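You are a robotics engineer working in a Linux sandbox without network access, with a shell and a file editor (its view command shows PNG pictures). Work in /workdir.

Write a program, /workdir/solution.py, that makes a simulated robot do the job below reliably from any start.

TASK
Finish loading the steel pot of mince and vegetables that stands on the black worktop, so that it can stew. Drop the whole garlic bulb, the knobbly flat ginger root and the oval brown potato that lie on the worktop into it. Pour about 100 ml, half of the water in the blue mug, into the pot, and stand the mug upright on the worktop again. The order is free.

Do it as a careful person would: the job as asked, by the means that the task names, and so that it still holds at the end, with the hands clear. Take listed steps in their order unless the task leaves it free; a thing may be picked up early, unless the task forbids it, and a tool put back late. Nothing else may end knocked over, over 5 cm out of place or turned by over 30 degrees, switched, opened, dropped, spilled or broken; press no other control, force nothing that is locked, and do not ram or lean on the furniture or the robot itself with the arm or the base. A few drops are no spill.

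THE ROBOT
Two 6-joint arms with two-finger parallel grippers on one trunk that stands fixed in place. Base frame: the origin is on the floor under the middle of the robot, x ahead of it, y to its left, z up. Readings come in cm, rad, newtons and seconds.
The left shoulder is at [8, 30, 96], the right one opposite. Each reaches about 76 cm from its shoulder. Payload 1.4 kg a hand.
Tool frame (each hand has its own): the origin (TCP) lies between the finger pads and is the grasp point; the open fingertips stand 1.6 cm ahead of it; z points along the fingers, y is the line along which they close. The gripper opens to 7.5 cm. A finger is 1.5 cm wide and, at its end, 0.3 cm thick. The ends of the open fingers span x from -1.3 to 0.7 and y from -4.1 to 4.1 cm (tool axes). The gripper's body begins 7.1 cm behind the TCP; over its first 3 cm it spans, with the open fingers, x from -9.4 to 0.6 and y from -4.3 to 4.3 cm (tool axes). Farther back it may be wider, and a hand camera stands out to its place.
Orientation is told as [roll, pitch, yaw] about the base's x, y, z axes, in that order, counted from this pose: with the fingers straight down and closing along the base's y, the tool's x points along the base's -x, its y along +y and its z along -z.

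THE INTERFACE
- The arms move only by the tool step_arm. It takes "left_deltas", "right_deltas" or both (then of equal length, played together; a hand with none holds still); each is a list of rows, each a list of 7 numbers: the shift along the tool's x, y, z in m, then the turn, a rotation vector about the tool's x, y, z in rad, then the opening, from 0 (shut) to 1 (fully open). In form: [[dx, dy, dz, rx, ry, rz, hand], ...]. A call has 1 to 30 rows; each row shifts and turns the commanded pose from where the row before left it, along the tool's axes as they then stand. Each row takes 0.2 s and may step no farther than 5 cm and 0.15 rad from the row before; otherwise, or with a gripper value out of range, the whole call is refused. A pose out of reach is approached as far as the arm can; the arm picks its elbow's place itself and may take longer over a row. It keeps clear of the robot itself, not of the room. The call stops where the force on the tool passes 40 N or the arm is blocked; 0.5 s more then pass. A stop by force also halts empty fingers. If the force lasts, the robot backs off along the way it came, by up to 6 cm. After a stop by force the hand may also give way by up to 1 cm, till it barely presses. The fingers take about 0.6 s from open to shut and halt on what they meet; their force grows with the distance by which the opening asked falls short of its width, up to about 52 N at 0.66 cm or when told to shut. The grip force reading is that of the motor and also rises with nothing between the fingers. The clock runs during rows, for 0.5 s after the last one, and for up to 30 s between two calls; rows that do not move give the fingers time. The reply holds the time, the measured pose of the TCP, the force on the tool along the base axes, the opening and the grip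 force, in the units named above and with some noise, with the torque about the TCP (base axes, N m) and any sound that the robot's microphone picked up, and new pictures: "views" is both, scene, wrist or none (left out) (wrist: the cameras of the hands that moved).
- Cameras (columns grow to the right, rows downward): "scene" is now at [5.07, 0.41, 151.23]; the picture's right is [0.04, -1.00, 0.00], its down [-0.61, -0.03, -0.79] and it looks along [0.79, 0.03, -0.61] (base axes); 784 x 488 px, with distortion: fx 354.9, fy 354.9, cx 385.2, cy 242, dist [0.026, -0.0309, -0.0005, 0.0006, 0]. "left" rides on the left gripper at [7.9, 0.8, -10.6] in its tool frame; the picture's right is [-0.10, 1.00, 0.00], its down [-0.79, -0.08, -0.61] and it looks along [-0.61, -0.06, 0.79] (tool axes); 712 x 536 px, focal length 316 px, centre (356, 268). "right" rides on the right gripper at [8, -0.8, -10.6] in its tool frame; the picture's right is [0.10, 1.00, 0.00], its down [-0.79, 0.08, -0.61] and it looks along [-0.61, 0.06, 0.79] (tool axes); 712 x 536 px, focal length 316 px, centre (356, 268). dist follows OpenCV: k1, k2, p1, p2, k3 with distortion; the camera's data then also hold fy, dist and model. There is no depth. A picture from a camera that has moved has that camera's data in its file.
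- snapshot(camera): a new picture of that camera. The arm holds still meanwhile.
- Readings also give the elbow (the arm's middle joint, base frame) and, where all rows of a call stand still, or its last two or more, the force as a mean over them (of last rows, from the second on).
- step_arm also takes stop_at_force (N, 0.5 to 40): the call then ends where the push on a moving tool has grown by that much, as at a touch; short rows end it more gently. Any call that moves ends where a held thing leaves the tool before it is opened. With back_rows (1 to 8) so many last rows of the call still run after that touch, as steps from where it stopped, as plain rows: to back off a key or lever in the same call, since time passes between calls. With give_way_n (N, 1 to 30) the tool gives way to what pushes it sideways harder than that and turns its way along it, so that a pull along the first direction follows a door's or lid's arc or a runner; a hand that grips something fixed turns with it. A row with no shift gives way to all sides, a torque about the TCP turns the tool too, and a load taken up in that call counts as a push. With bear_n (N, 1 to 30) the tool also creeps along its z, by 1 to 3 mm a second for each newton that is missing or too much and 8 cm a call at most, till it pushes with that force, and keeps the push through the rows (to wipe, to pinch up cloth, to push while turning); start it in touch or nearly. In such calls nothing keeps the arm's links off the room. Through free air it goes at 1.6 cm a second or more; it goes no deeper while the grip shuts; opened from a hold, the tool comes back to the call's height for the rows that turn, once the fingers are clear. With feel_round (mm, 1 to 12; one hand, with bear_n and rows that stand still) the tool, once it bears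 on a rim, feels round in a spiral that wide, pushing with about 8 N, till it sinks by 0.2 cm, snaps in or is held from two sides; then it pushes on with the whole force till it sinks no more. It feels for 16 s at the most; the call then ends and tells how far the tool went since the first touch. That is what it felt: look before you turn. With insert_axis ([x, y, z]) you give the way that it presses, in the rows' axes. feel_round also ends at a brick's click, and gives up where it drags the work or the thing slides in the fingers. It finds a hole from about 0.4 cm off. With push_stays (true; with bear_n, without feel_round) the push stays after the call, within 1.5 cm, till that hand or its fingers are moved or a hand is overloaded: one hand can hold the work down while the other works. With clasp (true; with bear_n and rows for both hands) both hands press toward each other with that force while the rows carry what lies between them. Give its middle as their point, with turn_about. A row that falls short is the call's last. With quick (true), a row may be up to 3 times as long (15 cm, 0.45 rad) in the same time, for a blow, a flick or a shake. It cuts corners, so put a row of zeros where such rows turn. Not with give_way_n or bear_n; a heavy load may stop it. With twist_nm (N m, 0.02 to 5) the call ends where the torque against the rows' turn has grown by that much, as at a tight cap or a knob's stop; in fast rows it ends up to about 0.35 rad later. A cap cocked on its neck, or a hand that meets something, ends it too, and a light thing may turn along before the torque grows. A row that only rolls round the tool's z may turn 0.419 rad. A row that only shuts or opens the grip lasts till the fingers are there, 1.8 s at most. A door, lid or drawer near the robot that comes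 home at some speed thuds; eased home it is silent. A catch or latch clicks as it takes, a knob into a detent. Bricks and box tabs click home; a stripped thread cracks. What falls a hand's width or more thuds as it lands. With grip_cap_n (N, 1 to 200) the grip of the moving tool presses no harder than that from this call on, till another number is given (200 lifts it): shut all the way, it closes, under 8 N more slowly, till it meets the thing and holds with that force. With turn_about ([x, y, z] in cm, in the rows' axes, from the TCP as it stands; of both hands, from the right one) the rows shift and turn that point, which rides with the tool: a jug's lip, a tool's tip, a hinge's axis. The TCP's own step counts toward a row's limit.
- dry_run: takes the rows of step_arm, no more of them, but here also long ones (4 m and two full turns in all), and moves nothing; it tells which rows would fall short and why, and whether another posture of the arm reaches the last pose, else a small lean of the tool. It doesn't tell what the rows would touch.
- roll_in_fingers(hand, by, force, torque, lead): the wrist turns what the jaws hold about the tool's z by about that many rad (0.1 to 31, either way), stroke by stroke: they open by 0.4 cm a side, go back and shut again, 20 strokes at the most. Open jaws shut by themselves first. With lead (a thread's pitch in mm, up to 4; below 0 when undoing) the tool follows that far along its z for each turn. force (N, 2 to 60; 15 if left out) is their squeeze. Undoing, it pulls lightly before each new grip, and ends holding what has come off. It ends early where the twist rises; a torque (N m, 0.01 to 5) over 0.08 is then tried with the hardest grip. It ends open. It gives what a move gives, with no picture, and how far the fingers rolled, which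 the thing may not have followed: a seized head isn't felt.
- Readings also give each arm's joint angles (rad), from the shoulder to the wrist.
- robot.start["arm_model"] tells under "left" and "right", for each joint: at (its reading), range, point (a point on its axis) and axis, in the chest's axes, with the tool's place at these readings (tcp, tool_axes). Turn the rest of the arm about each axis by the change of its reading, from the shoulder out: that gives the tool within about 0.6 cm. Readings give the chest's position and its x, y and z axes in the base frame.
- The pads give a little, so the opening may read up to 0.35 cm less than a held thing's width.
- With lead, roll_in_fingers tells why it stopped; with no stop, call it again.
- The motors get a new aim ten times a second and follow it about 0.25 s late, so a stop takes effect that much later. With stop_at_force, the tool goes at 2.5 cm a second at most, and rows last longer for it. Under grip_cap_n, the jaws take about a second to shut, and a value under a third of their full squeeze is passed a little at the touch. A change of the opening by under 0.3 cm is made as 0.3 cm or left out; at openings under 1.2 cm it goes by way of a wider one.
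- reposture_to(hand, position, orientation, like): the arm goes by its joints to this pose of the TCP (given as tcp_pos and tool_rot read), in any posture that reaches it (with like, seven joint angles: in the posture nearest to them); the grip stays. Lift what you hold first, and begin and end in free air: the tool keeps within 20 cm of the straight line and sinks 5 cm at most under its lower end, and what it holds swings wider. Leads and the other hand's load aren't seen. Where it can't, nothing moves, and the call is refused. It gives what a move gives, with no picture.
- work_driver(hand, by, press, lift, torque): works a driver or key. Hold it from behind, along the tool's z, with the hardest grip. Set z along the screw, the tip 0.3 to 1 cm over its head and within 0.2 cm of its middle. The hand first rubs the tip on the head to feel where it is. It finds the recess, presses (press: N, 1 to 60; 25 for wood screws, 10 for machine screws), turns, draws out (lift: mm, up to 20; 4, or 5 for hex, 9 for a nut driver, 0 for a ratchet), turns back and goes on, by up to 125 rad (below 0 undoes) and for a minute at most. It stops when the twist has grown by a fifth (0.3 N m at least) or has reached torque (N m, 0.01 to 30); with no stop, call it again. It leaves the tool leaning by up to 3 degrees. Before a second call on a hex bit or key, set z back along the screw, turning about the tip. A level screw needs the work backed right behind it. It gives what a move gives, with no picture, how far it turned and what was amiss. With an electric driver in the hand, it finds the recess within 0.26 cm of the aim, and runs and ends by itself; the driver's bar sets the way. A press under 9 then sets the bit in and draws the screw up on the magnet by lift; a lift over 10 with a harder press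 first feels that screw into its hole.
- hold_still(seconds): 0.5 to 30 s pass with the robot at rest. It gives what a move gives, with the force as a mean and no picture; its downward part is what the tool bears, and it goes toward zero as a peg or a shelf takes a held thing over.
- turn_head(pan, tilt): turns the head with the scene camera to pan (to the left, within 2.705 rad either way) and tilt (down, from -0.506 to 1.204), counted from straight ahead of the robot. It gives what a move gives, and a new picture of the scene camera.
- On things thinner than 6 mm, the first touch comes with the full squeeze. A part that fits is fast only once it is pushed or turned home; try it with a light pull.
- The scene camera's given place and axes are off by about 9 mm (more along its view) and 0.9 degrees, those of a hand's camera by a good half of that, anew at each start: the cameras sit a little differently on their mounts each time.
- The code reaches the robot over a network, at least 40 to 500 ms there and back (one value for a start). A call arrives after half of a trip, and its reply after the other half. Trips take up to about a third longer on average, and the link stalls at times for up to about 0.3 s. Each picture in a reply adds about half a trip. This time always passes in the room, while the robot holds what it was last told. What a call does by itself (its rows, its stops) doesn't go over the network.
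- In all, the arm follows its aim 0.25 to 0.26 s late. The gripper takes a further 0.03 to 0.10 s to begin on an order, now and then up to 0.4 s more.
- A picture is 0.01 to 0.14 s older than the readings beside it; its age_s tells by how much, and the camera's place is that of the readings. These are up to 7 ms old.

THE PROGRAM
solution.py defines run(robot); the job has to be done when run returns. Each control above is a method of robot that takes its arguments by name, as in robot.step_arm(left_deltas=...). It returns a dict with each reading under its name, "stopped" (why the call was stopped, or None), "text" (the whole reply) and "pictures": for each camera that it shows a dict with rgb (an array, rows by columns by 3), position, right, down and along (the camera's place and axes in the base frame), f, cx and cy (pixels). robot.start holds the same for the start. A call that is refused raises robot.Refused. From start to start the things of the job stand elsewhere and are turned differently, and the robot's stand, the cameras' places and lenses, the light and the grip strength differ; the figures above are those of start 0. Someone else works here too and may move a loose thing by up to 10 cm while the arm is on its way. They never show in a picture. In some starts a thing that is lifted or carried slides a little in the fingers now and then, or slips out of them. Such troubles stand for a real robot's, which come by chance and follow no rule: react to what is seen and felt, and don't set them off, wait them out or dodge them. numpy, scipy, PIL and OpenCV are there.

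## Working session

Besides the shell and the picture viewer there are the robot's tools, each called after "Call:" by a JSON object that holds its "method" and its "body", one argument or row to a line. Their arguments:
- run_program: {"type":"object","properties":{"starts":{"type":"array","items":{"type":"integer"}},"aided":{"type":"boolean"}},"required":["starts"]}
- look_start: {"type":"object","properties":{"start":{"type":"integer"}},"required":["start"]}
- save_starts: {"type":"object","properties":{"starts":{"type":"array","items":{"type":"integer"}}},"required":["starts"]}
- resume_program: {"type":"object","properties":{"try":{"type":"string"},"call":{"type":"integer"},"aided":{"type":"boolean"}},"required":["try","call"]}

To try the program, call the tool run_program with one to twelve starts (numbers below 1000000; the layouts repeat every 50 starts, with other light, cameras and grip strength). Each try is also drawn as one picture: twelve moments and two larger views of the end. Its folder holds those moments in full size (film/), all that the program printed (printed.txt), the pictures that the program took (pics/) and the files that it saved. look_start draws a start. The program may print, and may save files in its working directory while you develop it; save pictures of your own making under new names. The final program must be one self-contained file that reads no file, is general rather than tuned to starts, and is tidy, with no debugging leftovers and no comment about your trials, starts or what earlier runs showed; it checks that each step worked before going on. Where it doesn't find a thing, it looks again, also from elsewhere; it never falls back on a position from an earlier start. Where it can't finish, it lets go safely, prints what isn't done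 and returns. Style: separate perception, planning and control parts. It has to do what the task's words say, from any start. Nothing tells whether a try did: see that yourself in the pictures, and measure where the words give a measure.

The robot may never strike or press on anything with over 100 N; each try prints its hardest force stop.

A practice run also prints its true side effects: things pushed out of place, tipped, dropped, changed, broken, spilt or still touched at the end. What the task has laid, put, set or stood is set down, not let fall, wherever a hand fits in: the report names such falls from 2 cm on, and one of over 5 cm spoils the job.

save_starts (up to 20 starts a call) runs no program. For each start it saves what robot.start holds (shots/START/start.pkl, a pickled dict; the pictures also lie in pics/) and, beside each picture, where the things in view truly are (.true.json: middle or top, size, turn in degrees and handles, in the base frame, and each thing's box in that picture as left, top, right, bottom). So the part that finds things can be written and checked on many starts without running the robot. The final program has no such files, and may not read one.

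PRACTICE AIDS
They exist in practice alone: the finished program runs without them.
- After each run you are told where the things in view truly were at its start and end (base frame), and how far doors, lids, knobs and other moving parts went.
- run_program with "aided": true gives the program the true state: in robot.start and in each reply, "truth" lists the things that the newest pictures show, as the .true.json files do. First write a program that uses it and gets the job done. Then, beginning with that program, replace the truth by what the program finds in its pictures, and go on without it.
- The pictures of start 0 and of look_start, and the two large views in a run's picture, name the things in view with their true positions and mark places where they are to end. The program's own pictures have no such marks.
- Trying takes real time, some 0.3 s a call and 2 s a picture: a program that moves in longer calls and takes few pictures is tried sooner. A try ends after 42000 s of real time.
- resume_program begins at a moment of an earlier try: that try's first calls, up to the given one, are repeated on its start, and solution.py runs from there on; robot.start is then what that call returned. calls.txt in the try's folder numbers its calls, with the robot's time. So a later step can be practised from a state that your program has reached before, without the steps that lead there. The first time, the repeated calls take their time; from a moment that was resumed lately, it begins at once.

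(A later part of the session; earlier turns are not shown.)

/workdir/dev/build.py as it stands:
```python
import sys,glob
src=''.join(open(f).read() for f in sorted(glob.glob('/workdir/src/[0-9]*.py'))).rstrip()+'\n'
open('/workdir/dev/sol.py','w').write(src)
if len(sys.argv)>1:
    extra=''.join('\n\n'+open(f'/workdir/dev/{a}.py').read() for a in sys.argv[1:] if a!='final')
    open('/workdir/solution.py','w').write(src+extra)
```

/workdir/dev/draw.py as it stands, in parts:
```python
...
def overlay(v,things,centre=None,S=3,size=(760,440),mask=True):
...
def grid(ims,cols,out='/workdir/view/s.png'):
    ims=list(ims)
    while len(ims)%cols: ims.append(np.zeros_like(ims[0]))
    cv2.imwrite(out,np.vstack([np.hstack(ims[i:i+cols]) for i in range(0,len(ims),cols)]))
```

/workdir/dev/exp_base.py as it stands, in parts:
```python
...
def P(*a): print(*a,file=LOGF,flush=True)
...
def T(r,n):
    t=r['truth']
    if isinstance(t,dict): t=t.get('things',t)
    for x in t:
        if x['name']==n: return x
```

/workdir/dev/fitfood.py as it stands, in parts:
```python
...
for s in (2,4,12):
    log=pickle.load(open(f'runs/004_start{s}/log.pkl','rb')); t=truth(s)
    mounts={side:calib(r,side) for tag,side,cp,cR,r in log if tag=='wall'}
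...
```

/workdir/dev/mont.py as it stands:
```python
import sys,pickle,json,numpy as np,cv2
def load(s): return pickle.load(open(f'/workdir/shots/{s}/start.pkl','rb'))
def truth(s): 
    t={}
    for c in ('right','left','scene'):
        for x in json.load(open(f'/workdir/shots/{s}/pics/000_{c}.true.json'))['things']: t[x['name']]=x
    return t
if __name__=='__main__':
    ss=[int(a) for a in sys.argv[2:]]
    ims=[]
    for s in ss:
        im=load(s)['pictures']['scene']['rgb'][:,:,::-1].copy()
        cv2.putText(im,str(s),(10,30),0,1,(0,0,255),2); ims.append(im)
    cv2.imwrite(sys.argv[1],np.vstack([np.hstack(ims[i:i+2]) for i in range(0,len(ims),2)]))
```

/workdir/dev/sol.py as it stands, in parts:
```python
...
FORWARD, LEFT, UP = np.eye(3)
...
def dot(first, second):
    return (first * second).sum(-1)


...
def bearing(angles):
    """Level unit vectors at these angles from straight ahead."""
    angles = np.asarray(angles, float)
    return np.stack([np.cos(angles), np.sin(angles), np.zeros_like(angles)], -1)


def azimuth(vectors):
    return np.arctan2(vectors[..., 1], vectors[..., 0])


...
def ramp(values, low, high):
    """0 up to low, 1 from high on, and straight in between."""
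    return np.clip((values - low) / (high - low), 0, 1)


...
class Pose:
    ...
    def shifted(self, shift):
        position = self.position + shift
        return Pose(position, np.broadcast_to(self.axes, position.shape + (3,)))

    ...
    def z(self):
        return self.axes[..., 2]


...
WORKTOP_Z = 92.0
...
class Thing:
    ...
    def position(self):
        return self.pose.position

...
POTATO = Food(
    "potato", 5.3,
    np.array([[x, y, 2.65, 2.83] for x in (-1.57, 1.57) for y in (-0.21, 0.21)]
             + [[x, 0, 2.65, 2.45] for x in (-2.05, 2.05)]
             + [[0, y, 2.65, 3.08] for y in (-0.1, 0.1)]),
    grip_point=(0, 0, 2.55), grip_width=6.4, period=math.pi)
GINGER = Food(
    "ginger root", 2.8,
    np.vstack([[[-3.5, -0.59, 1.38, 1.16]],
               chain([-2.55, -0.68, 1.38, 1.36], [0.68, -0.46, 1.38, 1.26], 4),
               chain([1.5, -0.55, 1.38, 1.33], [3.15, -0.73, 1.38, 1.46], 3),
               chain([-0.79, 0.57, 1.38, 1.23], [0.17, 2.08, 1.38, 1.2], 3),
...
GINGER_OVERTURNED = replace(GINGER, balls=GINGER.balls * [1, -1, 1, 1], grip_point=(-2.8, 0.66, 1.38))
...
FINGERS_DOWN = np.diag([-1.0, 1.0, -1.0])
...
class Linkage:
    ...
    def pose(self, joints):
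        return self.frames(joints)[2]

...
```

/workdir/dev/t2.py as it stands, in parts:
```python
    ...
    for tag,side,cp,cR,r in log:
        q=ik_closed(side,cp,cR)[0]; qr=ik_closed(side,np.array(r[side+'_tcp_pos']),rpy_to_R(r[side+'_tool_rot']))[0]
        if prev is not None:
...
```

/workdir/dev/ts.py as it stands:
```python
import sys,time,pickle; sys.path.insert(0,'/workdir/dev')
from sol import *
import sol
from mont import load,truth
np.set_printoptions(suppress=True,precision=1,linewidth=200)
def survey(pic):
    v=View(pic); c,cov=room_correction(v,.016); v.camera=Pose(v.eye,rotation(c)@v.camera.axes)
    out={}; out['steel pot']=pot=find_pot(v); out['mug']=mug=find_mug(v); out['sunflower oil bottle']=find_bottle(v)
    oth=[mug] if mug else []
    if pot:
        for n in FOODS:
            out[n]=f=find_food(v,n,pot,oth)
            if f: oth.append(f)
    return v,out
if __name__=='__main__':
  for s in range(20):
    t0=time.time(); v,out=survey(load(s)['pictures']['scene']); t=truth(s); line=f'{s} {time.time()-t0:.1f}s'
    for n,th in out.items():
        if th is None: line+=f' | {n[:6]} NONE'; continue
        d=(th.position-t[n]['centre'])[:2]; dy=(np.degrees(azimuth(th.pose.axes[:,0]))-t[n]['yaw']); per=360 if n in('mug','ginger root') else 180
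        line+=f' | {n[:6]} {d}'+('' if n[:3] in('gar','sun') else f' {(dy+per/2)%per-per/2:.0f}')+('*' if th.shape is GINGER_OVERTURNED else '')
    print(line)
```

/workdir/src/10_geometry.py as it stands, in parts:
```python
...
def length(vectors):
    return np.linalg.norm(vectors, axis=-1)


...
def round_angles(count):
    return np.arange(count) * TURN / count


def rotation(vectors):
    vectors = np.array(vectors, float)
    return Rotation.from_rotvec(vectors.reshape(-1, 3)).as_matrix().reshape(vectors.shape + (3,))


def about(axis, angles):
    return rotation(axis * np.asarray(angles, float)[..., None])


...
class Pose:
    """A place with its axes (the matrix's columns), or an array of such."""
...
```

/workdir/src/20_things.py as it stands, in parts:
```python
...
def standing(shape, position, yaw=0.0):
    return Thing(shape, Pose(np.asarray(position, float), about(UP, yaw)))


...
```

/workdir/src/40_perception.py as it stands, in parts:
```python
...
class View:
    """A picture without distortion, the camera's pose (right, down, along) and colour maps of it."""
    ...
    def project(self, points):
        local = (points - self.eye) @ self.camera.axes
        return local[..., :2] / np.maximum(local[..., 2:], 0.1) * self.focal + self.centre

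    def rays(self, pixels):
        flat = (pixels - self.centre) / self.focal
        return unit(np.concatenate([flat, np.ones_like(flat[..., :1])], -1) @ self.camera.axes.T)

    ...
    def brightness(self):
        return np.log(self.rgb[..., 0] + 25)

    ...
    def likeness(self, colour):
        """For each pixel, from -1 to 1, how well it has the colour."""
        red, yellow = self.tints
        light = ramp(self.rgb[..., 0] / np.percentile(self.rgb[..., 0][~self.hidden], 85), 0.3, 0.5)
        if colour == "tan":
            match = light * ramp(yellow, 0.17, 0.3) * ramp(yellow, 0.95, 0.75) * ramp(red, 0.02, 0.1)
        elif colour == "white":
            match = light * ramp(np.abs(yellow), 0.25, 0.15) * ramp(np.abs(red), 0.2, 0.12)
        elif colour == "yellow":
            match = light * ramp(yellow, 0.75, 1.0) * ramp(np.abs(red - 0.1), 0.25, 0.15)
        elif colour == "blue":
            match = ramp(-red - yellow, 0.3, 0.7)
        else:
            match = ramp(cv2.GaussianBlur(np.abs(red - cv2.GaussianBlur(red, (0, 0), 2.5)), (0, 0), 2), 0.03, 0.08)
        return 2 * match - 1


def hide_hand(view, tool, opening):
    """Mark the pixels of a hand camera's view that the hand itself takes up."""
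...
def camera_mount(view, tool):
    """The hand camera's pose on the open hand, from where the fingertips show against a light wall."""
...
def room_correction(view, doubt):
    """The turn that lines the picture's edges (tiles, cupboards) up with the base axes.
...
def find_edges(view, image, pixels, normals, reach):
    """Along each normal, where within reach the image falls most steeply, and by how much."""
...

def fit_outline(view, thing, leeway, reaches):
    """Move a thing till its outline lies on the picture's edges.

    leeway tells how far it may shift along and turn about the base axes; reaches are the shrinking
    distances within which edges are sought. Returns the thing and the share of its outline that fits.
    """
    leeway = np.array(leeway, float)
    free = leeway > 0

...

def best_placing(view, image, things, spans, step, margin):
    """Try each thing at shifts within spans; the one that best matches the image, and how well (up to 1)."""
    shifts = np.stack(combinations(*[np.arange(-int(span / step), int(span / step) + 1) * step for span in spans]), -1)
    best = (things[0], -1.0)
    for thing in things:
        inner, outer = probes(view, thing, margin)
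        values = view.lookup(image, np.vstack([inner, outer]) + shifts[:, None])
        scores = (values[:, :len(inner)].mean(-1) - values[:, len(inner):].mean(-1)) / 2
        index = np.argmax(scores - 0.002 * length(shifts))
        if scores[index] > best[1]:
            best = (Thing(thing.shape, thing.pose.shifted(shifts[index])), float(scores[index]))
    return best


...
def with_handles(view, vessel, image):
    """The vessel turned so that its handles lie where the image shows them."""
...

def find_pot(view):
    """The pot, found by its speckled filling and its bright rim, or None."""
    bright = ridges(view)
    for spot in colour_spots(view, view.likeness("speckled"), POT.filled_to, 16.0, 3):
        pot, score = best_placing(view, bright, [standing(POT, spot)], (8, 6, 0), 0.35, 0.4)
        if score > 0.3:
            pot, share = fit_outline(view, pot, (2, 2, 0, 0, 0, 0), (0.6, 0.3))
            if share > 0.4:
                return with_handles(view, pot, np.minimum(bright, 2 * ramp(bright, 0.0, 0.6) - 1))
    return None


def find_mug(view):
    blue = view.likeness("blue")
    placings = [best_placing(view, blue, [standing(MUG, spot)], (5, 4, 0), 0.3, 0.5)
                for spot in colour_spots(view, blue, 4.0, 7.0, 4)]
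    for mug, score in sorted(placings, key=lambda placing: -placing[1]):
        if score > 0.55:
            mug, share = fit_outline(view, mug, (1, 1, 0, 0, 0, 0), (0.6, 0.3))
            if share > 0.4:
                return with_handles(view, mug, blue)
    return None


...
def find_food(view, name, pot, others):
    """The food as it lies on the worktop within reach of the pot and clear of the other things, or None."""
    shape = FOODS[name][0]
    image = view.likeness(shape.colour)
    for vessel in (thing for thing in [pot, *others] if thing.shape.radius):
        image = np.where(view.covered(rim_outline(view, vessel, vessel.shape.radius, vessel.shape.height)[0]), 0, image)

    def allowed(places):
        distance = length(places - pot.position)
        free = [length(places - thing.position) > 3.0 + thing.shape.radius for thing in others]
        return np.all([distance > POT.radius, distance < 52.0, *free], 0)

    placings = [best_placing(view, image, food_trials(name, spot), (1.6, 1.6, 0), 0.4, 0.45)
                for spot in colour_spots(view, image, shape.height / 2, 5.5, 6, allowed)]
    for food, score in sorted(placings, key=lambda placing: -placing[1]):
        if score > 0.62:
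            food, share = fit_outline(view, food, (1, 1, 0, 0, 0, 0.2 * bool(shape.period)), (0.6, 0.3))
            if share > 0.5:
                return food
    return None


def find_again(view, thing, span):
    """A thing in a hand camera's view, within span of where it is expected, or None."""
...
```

View /workdir/view/s.png

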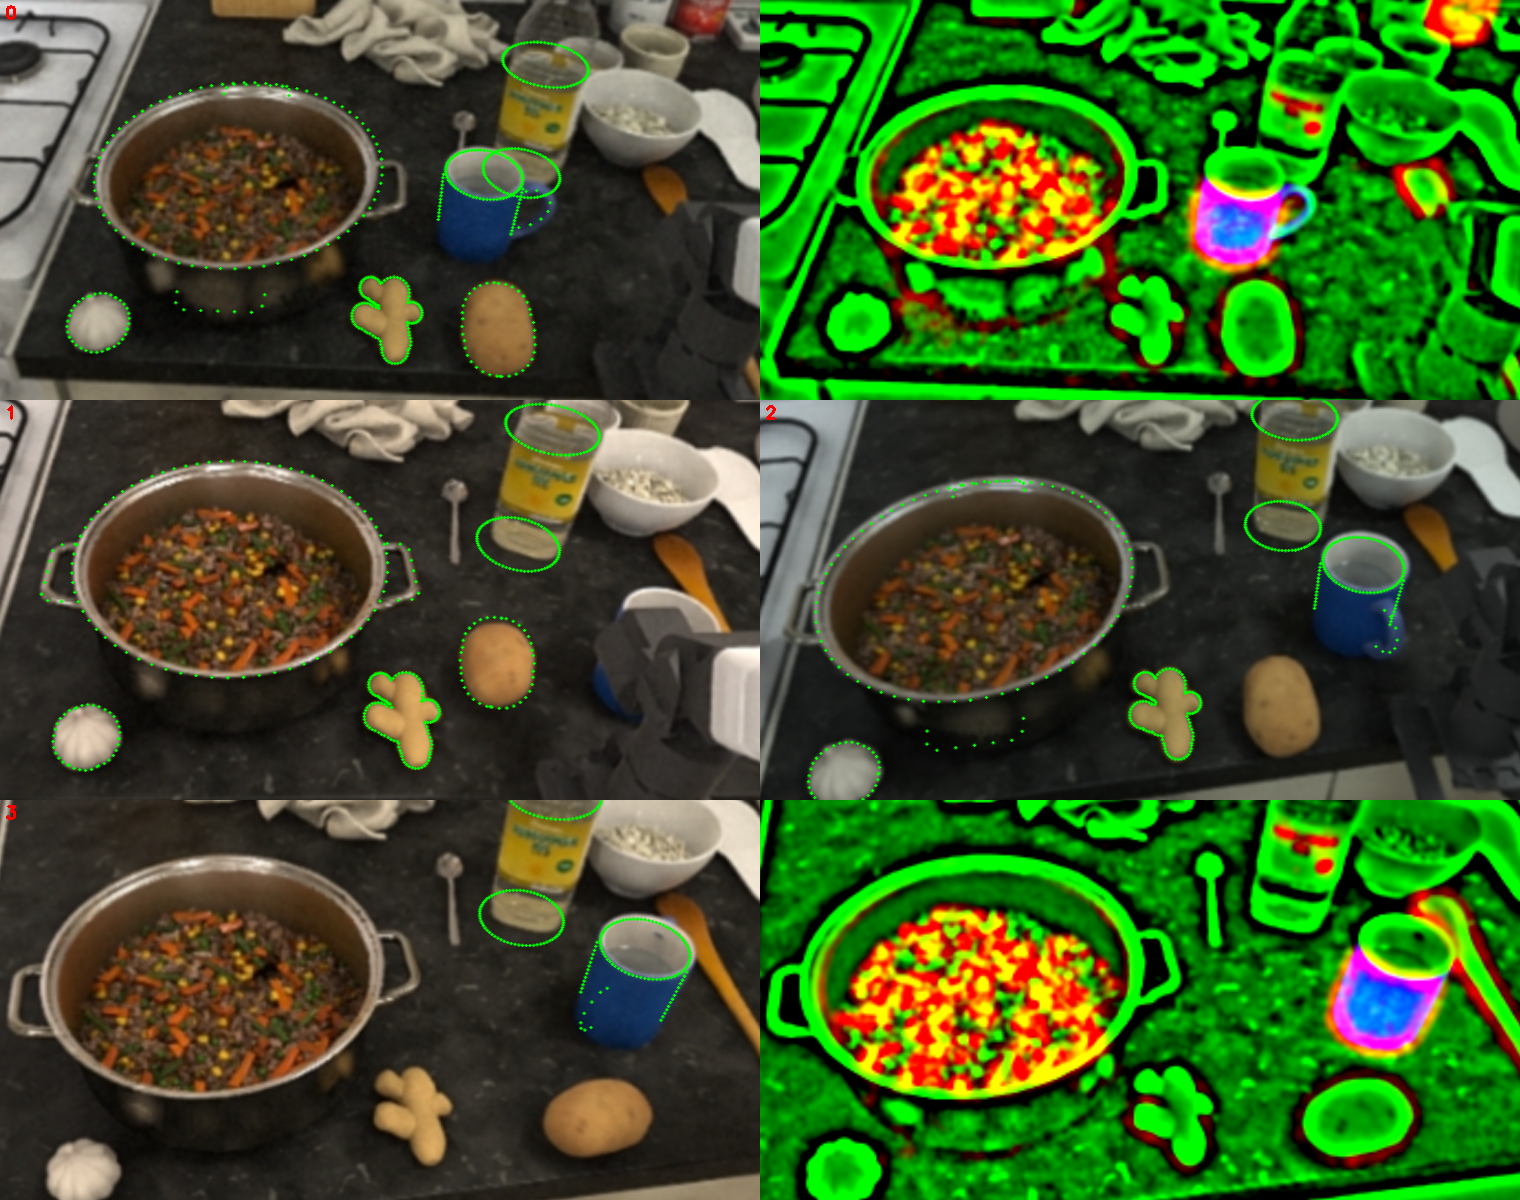

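```bash
cd /workdir; python3 - <<'E'
import re
p='src/40_perception.py'; s=open(p).read()
s=s.replace('''        light = ramp(self.rgb[..., 0] / np.percentile(self.rgb[..., 0][~self.hidden], 85), 0.3, 0.5)
        if colour == "tan":
            match = light * ramp''','''        dark, bright = np.percentile(self.brightness[~self.hidden], [12, 85])
        light = ramp(self.brightness, dark, bright)
        if colour == "tan":
            match = ramp(light, 0.1, 0.3) * ramp''')
s=s.replace('match = light * ramp(np.abs(yellow)','match = ramp(light, 0.3, 0.55) * ramp(np.abs(yellow)')
s=s.replace('match = light * ramp(yellow, 0.75','match = ramp(light, 0.3, 0.5) * ramp(yellow, 0.75')
s=s.replace('''def find_pot(view):''','''def fit_on_worktop(view, thing):
    """Fit a thing seen from afar, then slide it along the line of sight till it stands on the worktop."""
    turn = 0.2 * bool(getattr(thing.shape, "period", 0))
    thing, share = fit_outline(view, thing, (1.5, 1.5, 1.5, 0, 0, turn), (0.7, 0.4, 0.3))
    sight = thing.top - view.eye
    return Thing(thing.shape, thing.pose.shifted(sight * (WORKTOP_Z - thing.position[2]) / sight[2])), share


def find_pot(view):''')
s=s.replace("fit_outline(view, pot, (2, 2, 0, 0, 0, 0), (0.6, 0.3))","fit_on_worktop(view, pot)")
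s=s.replace("fit_outline(view, mug, (1, 1, 0, 0, 0, 0), (0.6, 0.3))","fit_on_worktop(view, mug)")
s=s.replace("fit_outline(view, food, (1, 1, 0, 0, 0, 0.2 * bool(shape.period)), (0.6, 0.3))","fit_on_worktop(view, food)")
s=s.replace("with_handles(view, pot, np.minimum(bright, 2 * ramp(bright, 0.0, 0.6) - 1))","with_handles(view, pot, 2 * ramp(ndimage.maximum_filter(bright, 3), 0.2, 0.8) - 1)")
open(p,'w').write(s)
E
cat > dev/spy.py <<'E'
import sol
LOG=[]
def spy(name,fmt):
    f=getattr(sol,name)
    def g(*a,**k):
        r=f(*a,**k); LOG.append(fmt(a,r)); return r
    setattr(sol,name,g)
E
cat > /tmp/a.py <<'E'
import sys; sys.path.insert(0,'/workdir/dev')
from ts import *; from spy import *
spy('best_placing',lambda a,r:('s',r[0].shape.name,r[1])); spy('fit_outline',lambda a,r:('f',r[0].shape.name,r[1],r[0].position[2]-92))
for s in range(20):
    LOG.clear(); v,out=survey(load(s)['pictures']['scene']); t=truth(s); line=f'{s:2d}'
    ref=None
    for n,th in out.items():
        if n[:3]=='sun': continue
        nm=n.replace('steel ',''); sc=sorted([l[2] for l in LOG if l[0]=='s' and l[1]==nm])[::-1]+[0,0]; f=[l[2:] for l in LOG if l[0]=='f' and l[1]==nm]+[(0,0)]
        line+=f' |{nm[:3]} {sc[0]*100:.0f}/{sc[1]*100:.0f} f{f[0][0]*100:.0f} z{f[0][1]:.1f}'
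        if th is None or n not in t: line+=' NONE'; continue
        c=np.array(t[n]['centre'])-(1.9*bearing(np.radians(t[n]['yaw'])) if n=='mug' else 0)
        d=(th.position-c)[:2]; dy=(np.degrees(azimuth(th.pose.axes[:,0]))-t[n]['yaw']); per=360 if n in('mug','ginger root') else 180
        if ref is None: ref=d
        else: d=d-ref
        line+=f' {d[0]:.1f},{d[1]:.1f}'+('' if n[:3] in('gar','sun') else f' {(dy+per/2)%per-per/2:.0f}°')+('*' if th.shape is GINGER_OVERTURNED else '')
    print(line)
E
python3 dev/build.py && python3 /tmp/a.py
```

```text
 0 |pot 44/0 f100 z-0.8 -1.0,0.1 0° |mug 95/0 f95 z2.1 -0.2,0.6 -0° |pot 100/70 f100 z1.1 0.1,0.5 -4° |gin 83/32 f96 z0.7 0.2,0.3 -0° |gar 100/39 f92 z0.2 -0.0,-0.4
 1 |pot 61/0 f100 z-0.3 0.8,-0.3 0° |mug 25/0 f0 z0.0 NONE |pot 98/69 f87 z-2.9 -0.2,0.4 -3° |gin 79/28 f93 z1.0 -0.0,0.2 -1° |gar 100/59 f89 z0.6 -0.2,-0.2
 2 |pot 66/9 f99 z1.2 1.0,0.3 0° |mug 94/0 f94 z4.6 -0.3,-0.6 -0° |pot 92/72 f98 z3.1 -0.6,-0.5 -5° |gin 76/31 f97 z2.7 -0.5,-0.3 -1° |gar 100/63 f94 z2.2 -0.7,-0.0
 3 |pot 71/12 f100 z1.1 1.6,-0.1 0° |mug 100/0 f100 z3.7 -0.1,-0.5 168° |pot 100/70 f100 z-1.2 -0.4,-0.2 -16° |gin 72/48 f94 z2.1 -0.5,-0.2 -1° |gar 100/61 f97 z1.9 -0.7,0.1
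 4 |pot 67/0 f100 z0.5 0.5,0.7 0° |mug 99/0 f99 z3.3 -0.3,-0.0 -166° |pot 99/68 f93 z1.7 -0.3,-0.1 -7° |gin 86/36 f97 z1.6 -0.3,-0.1 -0° |gar 100/70 f89 z1.0 -0.6,-0.2
 5 |pot 68/12 f97 z0.9 -0.2,0.7 0° |mug 100/0 f100 z3.6 -0.1,-0.3 2° |pot 100/66 f75 z-0.4 -0.3,-0.2 -16° |gin 79/48 f96 z2.0 -0.4,-0.2 -0° |gar 100/66 f92 z1.6 -0.6,-0.0
 6 |pot 65/0 f100 z0.0 -0.3,0.1 0° |mug 95/0 f93 z2.5 0.0,0.3 1° |pot 100/65 f85 z-2.5 -0.3,0.1 -6° |gin 86/38 f99 z1.1 -0.2,0.0 0° |gar 66/65 f56 z-0.3 50.6,-13.8
 7 |pot 63/11 f100 z-0.1 -1.7,-0.0 0° |mug 100/0 f100 z2.7 0.0,0.4 144° |pot 92/73 f95 z1.9 -0.0,0.3 3° |gin 80/47 f95 z1.1 -0.1,0.1 -1° |gar 100/63 f92 z0.9 -0.3,-0.2
 8 |pot 67/0 f100 z0.7 0.8,0.3 0° |mug 97/0 f96 z3.1 -0.2,-0.2 0° |pot 100/67 f67 z-0.8 -0.3,-0.2 -17° |gin 77/23 f96 z1.7 -0.4,-0.1 -0° |gar 100/68 f89 z0.9 -0.7,-0.0
 9 |pot 64/11 f100 z-0.1 -0.2,0.2 0° |mug 94/0 f96 z2.8 -0.1,0.2 0° |pot 98/68 f88 z1.3 0.0,0.5 7° |gin 79/37 f96 z1.2 -0.1,0.1 -0° |gar 100/65 f97 z0.7 -0.3,-0.3
10 |pot 36/11 f100 z-0.9 -0.7,-0.3 0° |mug 84/0 f78 z1.9 0.1,0.9 2° |pot 99/67 f95 z0.6 0.1,0.5 -6° |gin 85/47 f96 z0.3 0.2,0.3 -0° |gar 100/61 f89 z0.1 0.0,-0.4
11 |pot 64/0 f99 z1.7 1.3,0.6 0° |mug 66/0 f67 z4.5 -0.4,-0.9 -6° |pot 88/69 f100 z3.4 -0.7,-0.7 -5° |gin 75/28 f94 z3.1 -0.7,-0.4 -1° |gar 99/70 f95 z2.4 -0.9,0.1
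12 |pot 60/0 f99 z2.1 1.9,-0.1 0° |mug 93/0 f96 z4.4 -0.2,-1.2 -2° |pot 72/52 f38 z-0.7 NONE |gin 77/54 f94 z3.2 -0.9,-0.5 -1° |gar 99/63 f97 z2.7 -1.2,0.4
13 |pot 64/11 f99 z0.2 -0.1,0.2 0° |mug 94/0 f94 z2.7 -0.1,-0.0 -3° |pot 97/67 f98 z1.6 -0.2,0.0 -6° |gin 82/49 f94 z1.3 -0.2,0.0 -0° |gar 100/61 f89 z1.2 -0.3,-0.2
14 |pot 66/0 f99 z1.5 1.5,-0.5 0° |mug 96/0 f89 z4.0 -0.2,-0.9 -1° |pot 99/70 f82 z-0.0 -0.7,-0.5 -20° |gin 77/29 f91 z2.7 -0.7,-0.4 -1° |gar 98/50 f85 z2.1 -1.1,0.1
15 |pot 49/0 f100 z-0.4 -0.5,-0.9 0° |mug 97/0 f96 z2.4 -0.1,0.6 -1° |pot 94/65 f90 z1.8 0.1,0.5 2° |gin 85/42 f93 z0.5 0.0,0.2 -0° |gar 100/64 f97 z0.1 -0.2,-0.3
16 |pot 66/0 f100 z0.1 0.2,-0.9 -0° |mug 100/0 f100 z2.5 -0.1,0.2 152° |pot 100/68 f98 z1.5 -0.2,0.1 -5° |gin 86/26 f94 z1.3 -0.2,0.1 -0° |gar 99/65 f95 z0.6 -0.3,-0.2
17 |pot 67/0 f100 z1.5 0.3,0.4 0° |mug 100/0 f95 z4.3 -0.3,-1.0 -90° |pot 100/71 f85 z-0.2 -0.7,-0.4 3° |gin 79/30 f94 z2.7 -0.7,-0.4 -0° |gar 100/62 f94 z2.2 -0.9,0.1
18 |pot 65/0 f100 z1.8 -0.4,0.6 0° |mug 99/0 f100 z4.5 -0.1,-1.1 11° |pot 97/69 f95 z2.7 -0.8,-0.7 7° |gin 79/34 f97 z3.3 -0.8,-0.5 0° |gar 66/36 f58 z-0.9 -1.1,-0.2
19 |pot 24/14 f0 z0.0 NONE |mug 100/0 f95 z1.6 -1.7,0.3 -71°
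```

```bash
cd /workdir; cat > /tmp/fp.py <<'E'
import sys; sys.path.insert(0,'/workdir/dev')
from ts import *; from draw import *
np.set_printoptions(suppress=True,precision=2,linewidth=200)
def toolpose(r,side): return Pose(np.array(r[side+'_tcp_pos']),Rotation.from_euler('xyz',r[side+'_tool_rot']).as_matrix()@FINGERS_DOWN)
D=[]
def contour(v,c):
    u=v.project(c); px=dot(c-v.eye,v.camera.z)/v.focal[0]; a=round_angles(60); n=np.c_[np.cos(a),np.sin(a)]
    e,s=find_edges(v,v.brightness,u+n*3.7/px,n,1.4/px); return v.rays(e[s>.08]),px
def add(v,t,g,sd):
    c=np.array(t['potato']['centre']); c[2]=92; yaw=np.radians(t['potato']['yaw'])
    off=g.position-np.array([*t['ginger root']['centre'][:2],92]); ry,px=contour(v,c+off+2.65*UP)
    if len(ry)>50: D.append((v,ry,c+off,yaw,sd,px))
for s in range(20):
    v,out=survey(load(s)['pictures']['scene']); t=truth(s)
    if out.get('potato') and out.get('ginger root'):
        g=fit_outline(v,out['ginger root'],(2,2,2,0,0,.2),(.5,.3,.3))[0]; add(v,t,g,.25)
for s in (2,4,12):
    log=pickle.load(open(f'runs/004_start{s}/log.pkl','rb')); t=truth(s)
    mounts={side:camera_mount(View(r['pictures'][side]),toolpose(r,side)) for tag,side,cp,cR,r in log if tag=='wall'}
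    for tag,side,cp,cR,r in log:
        if side in r['pictures'] and tag.split('_')[0] in ('potato','ginger root'):
            v=View(r['pictures'][side]); T=toolpose(r,side); v.camera=T@mounts[side]; hide_hand(v,T,r[side+'_width'])
            c,cov=room_correction(v,.05); v.camera=Pose(T.position,rotation(c)@T.axes)@mounts[side]
            g=find_again(v,standing(GINGER,[*t['ginger root']['centre'][:2],92],0),3.2)
            print(s,tag,np.degrees(c),np.degrees(np.sqrt(np.diag(cov))),None if g is None else (g.position-t['ginger root']['centre']+[0,0,1.4],round(np.degrees(azimuth(g.pose.axes[:,0])),1)))
            if g: add(v,t,g,.3)
print(len(D))
x0=np.array([[sx*1.7,sy*.5,2.65,2.55] for sx in(-1,1) for sy in(-1,1)]+[[sx*2.3,0,2.65,2.25] for sx in(-1,1)]+[[0,sy*.6,2.65,2.65] for sy in(-1,1)]+[[sx*2.8,sy*.8,2.65,1.6] for sx in(-1,1) for sy in(-1,1)])
k=x0.size
def one(B,d,o):
    v,ry,c,yaw,sd,px=d; P=B[:,:3]@about(UP,yaw).T+c+o-v.eye
    return (length(np.cross(ry[:,None],P[None]))-B[:,3]).min(1)
def res(z):
    B=z[:k].reshape(-1,4); o=z[k:].reshape(-1,3); lo=(B[:,:3]-B[:,3:]).min(0); hi=(B[:,:3]+B[:,3:]).max(0)
    return np.concatenate([one(B,d,oo)/.06 for d,oo in zip(D,o)]+[oo/d[4] for d,oo in zip(D,o)]+[(hi-[4.55,3.25,5.3])/.02,(lo+[4.55,3.25,0])/.02,(z[:k]-x0.ravel())/.4])
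r=least_squares(res,np.r_[x0.ravel(),np.zeros(3*len(D))],loss='soft_l1',max_nfev=40); B=r.x[:k].reshape(-1,4); o=r.x[k:].reshape(-1,3)
print(B.tolist().__repr__() if 0 else B); print(np.array([np.median(np.abs(one(B,d,oo)))*1.48 for d,oo in zip(D,o)])); print(o.mean(0),o.std(0))
ims=[]
for d,oo in list(zip(D,o))[-8:]+list(zip(D,o))[2:6]:
    th=standing(replace(POTATO,balls=B),d[2]+oo,d[3]); ims.append(overlay(d[0],[th],th.position+2.6*UP,d[5]*22,(280,260)))
grid(ims,4)
E
python3 /tmp/fp.py
```

```text
2 ginger root_109 [ 1.66  1.76 -2.83] [0.11 0.18 0.26] (array([-0.03,  0.17,  0.65]), np.float64(0.3))
2 ginger root_103 [ 1.08  1.87 -3.17] [0.16 0.23 0.12] (array([0.04, 0.02, 0.38]), np.float64(0.6))
2 ginger root_100 [ 0.89  1.58 -3.4 ] [0.2  0.21 0.1 ] (array([0.03, 0.06, 0.26]), np.float64(0.6))
2 potato_109 [ 2.11  1.55 -2.38] [0.1  0.26 0.21] (array([-0.02, -0.39,  0.59]), np.float64(1.7))
2 potato_103 [ 1.7   1.37 -3.2 ] [0.14 0.22 0.12] (array([ 0.05, -0.29,  0.26]), np.float64(2.1))
2 potato_100 [ 1.42  1.32 -3.44] [0.18 0.21 0.1 ] (array([ 0.12, -0.19,  0.05]), np.float64(2.2))
4 ginger root_109 [-0.76  2.23 -1.16] [0.13 0.24 0.41] (array([-0.4 ,  0.51,  1.22]), np.float64(1.2))
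4 ginger root_103 [-0.88  2.01 -1.87] [0.15 0.36 0.14] (array([-0.17,  0.43,  0.77]), np.float64(0.7))
4 ginger root_100 [-0.54 -3.75 -1.87] [0.55 0.34 0.19] (array([0.3 , 0.44, 1.1 ]), np.float64(0.6))
4 potato_109 [ 0.71  2.16 -1.34] [0.12 0.21 0.14] (array([-0.19, -0.39,  1.12]), np.float64(2.4))
4 potato_103 [ 0.53  1.95 -1.55] [0.21 0.21 0.11] (array([ 0.03, -0.19,  0.52]), np.float64(3.3))
4 potato_100 [ 0.01  2.84 -1.77] [0.28 0.23 0.11] (array([ 0.08, -0.  ,  0.  ]), np.float64(2.9))
12 ginger root_109 [ 1.7   3.34 -2.23] [0.1  0.15 0.41] (array([-0.22,  0.5 ,  0.8 ]), np.float64(0.8))
12 ginger root_103 [ 1.41  3.16 -2.98] [0.12 0.19 0.11] (array([-0.08,  0.35,  0.45]), np.float64(0.5))
12 ginger root_100 [-3.48 -3.24 -4.58] [0.37 0.31 0.15] (array([ 0.37, -0.26,  0.8 ]), np.float64(-1.0))
12 potato_109 [ 3.54  1.44 -2.34] [0.13 0.19 0.13] None
12 potato_103 [ 2.86  1.39 -3.18] [0.2  0.24 0.21] None
12 potato_100 [ 2.48  1.34 -3.27] [0.32 0.26 0.22] None
24
[[-1.67 -0.69  2.12  2.4 ]
 [-1.34  1.21  2.62  2.04]
 [ 1.5  -0.36  2.88  2.68]
 [ 0.63  0.52  3.08  2.47]
 [-2.02  0.29  2.29  2.47]
 [ 2.   -0.13  2.98  2.34]
 [-0.24 -0.51  2.56  2.69]
 [-0.6   1.06  2.82  2.15]
 [-2.45 -0.51  2.4   1.95]
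 [-2.18  0.65  2.4   2.22]
 [ 2.27 -0.58  2.92  2.14]
 [ 1.85  0.66  3.05  2.01]]
[0.04 0.04 0.04 0.04 0.05 0.05 0.04 0.04 0.04 0.03 0.04 0.03 0.05 0.05 0.03 0.04 0.03 0.05 0.03 0.04 0.03 0.04 0.03 0.04]
[0.08 0.34 0.01] [0.12 0.12 0.17]
```

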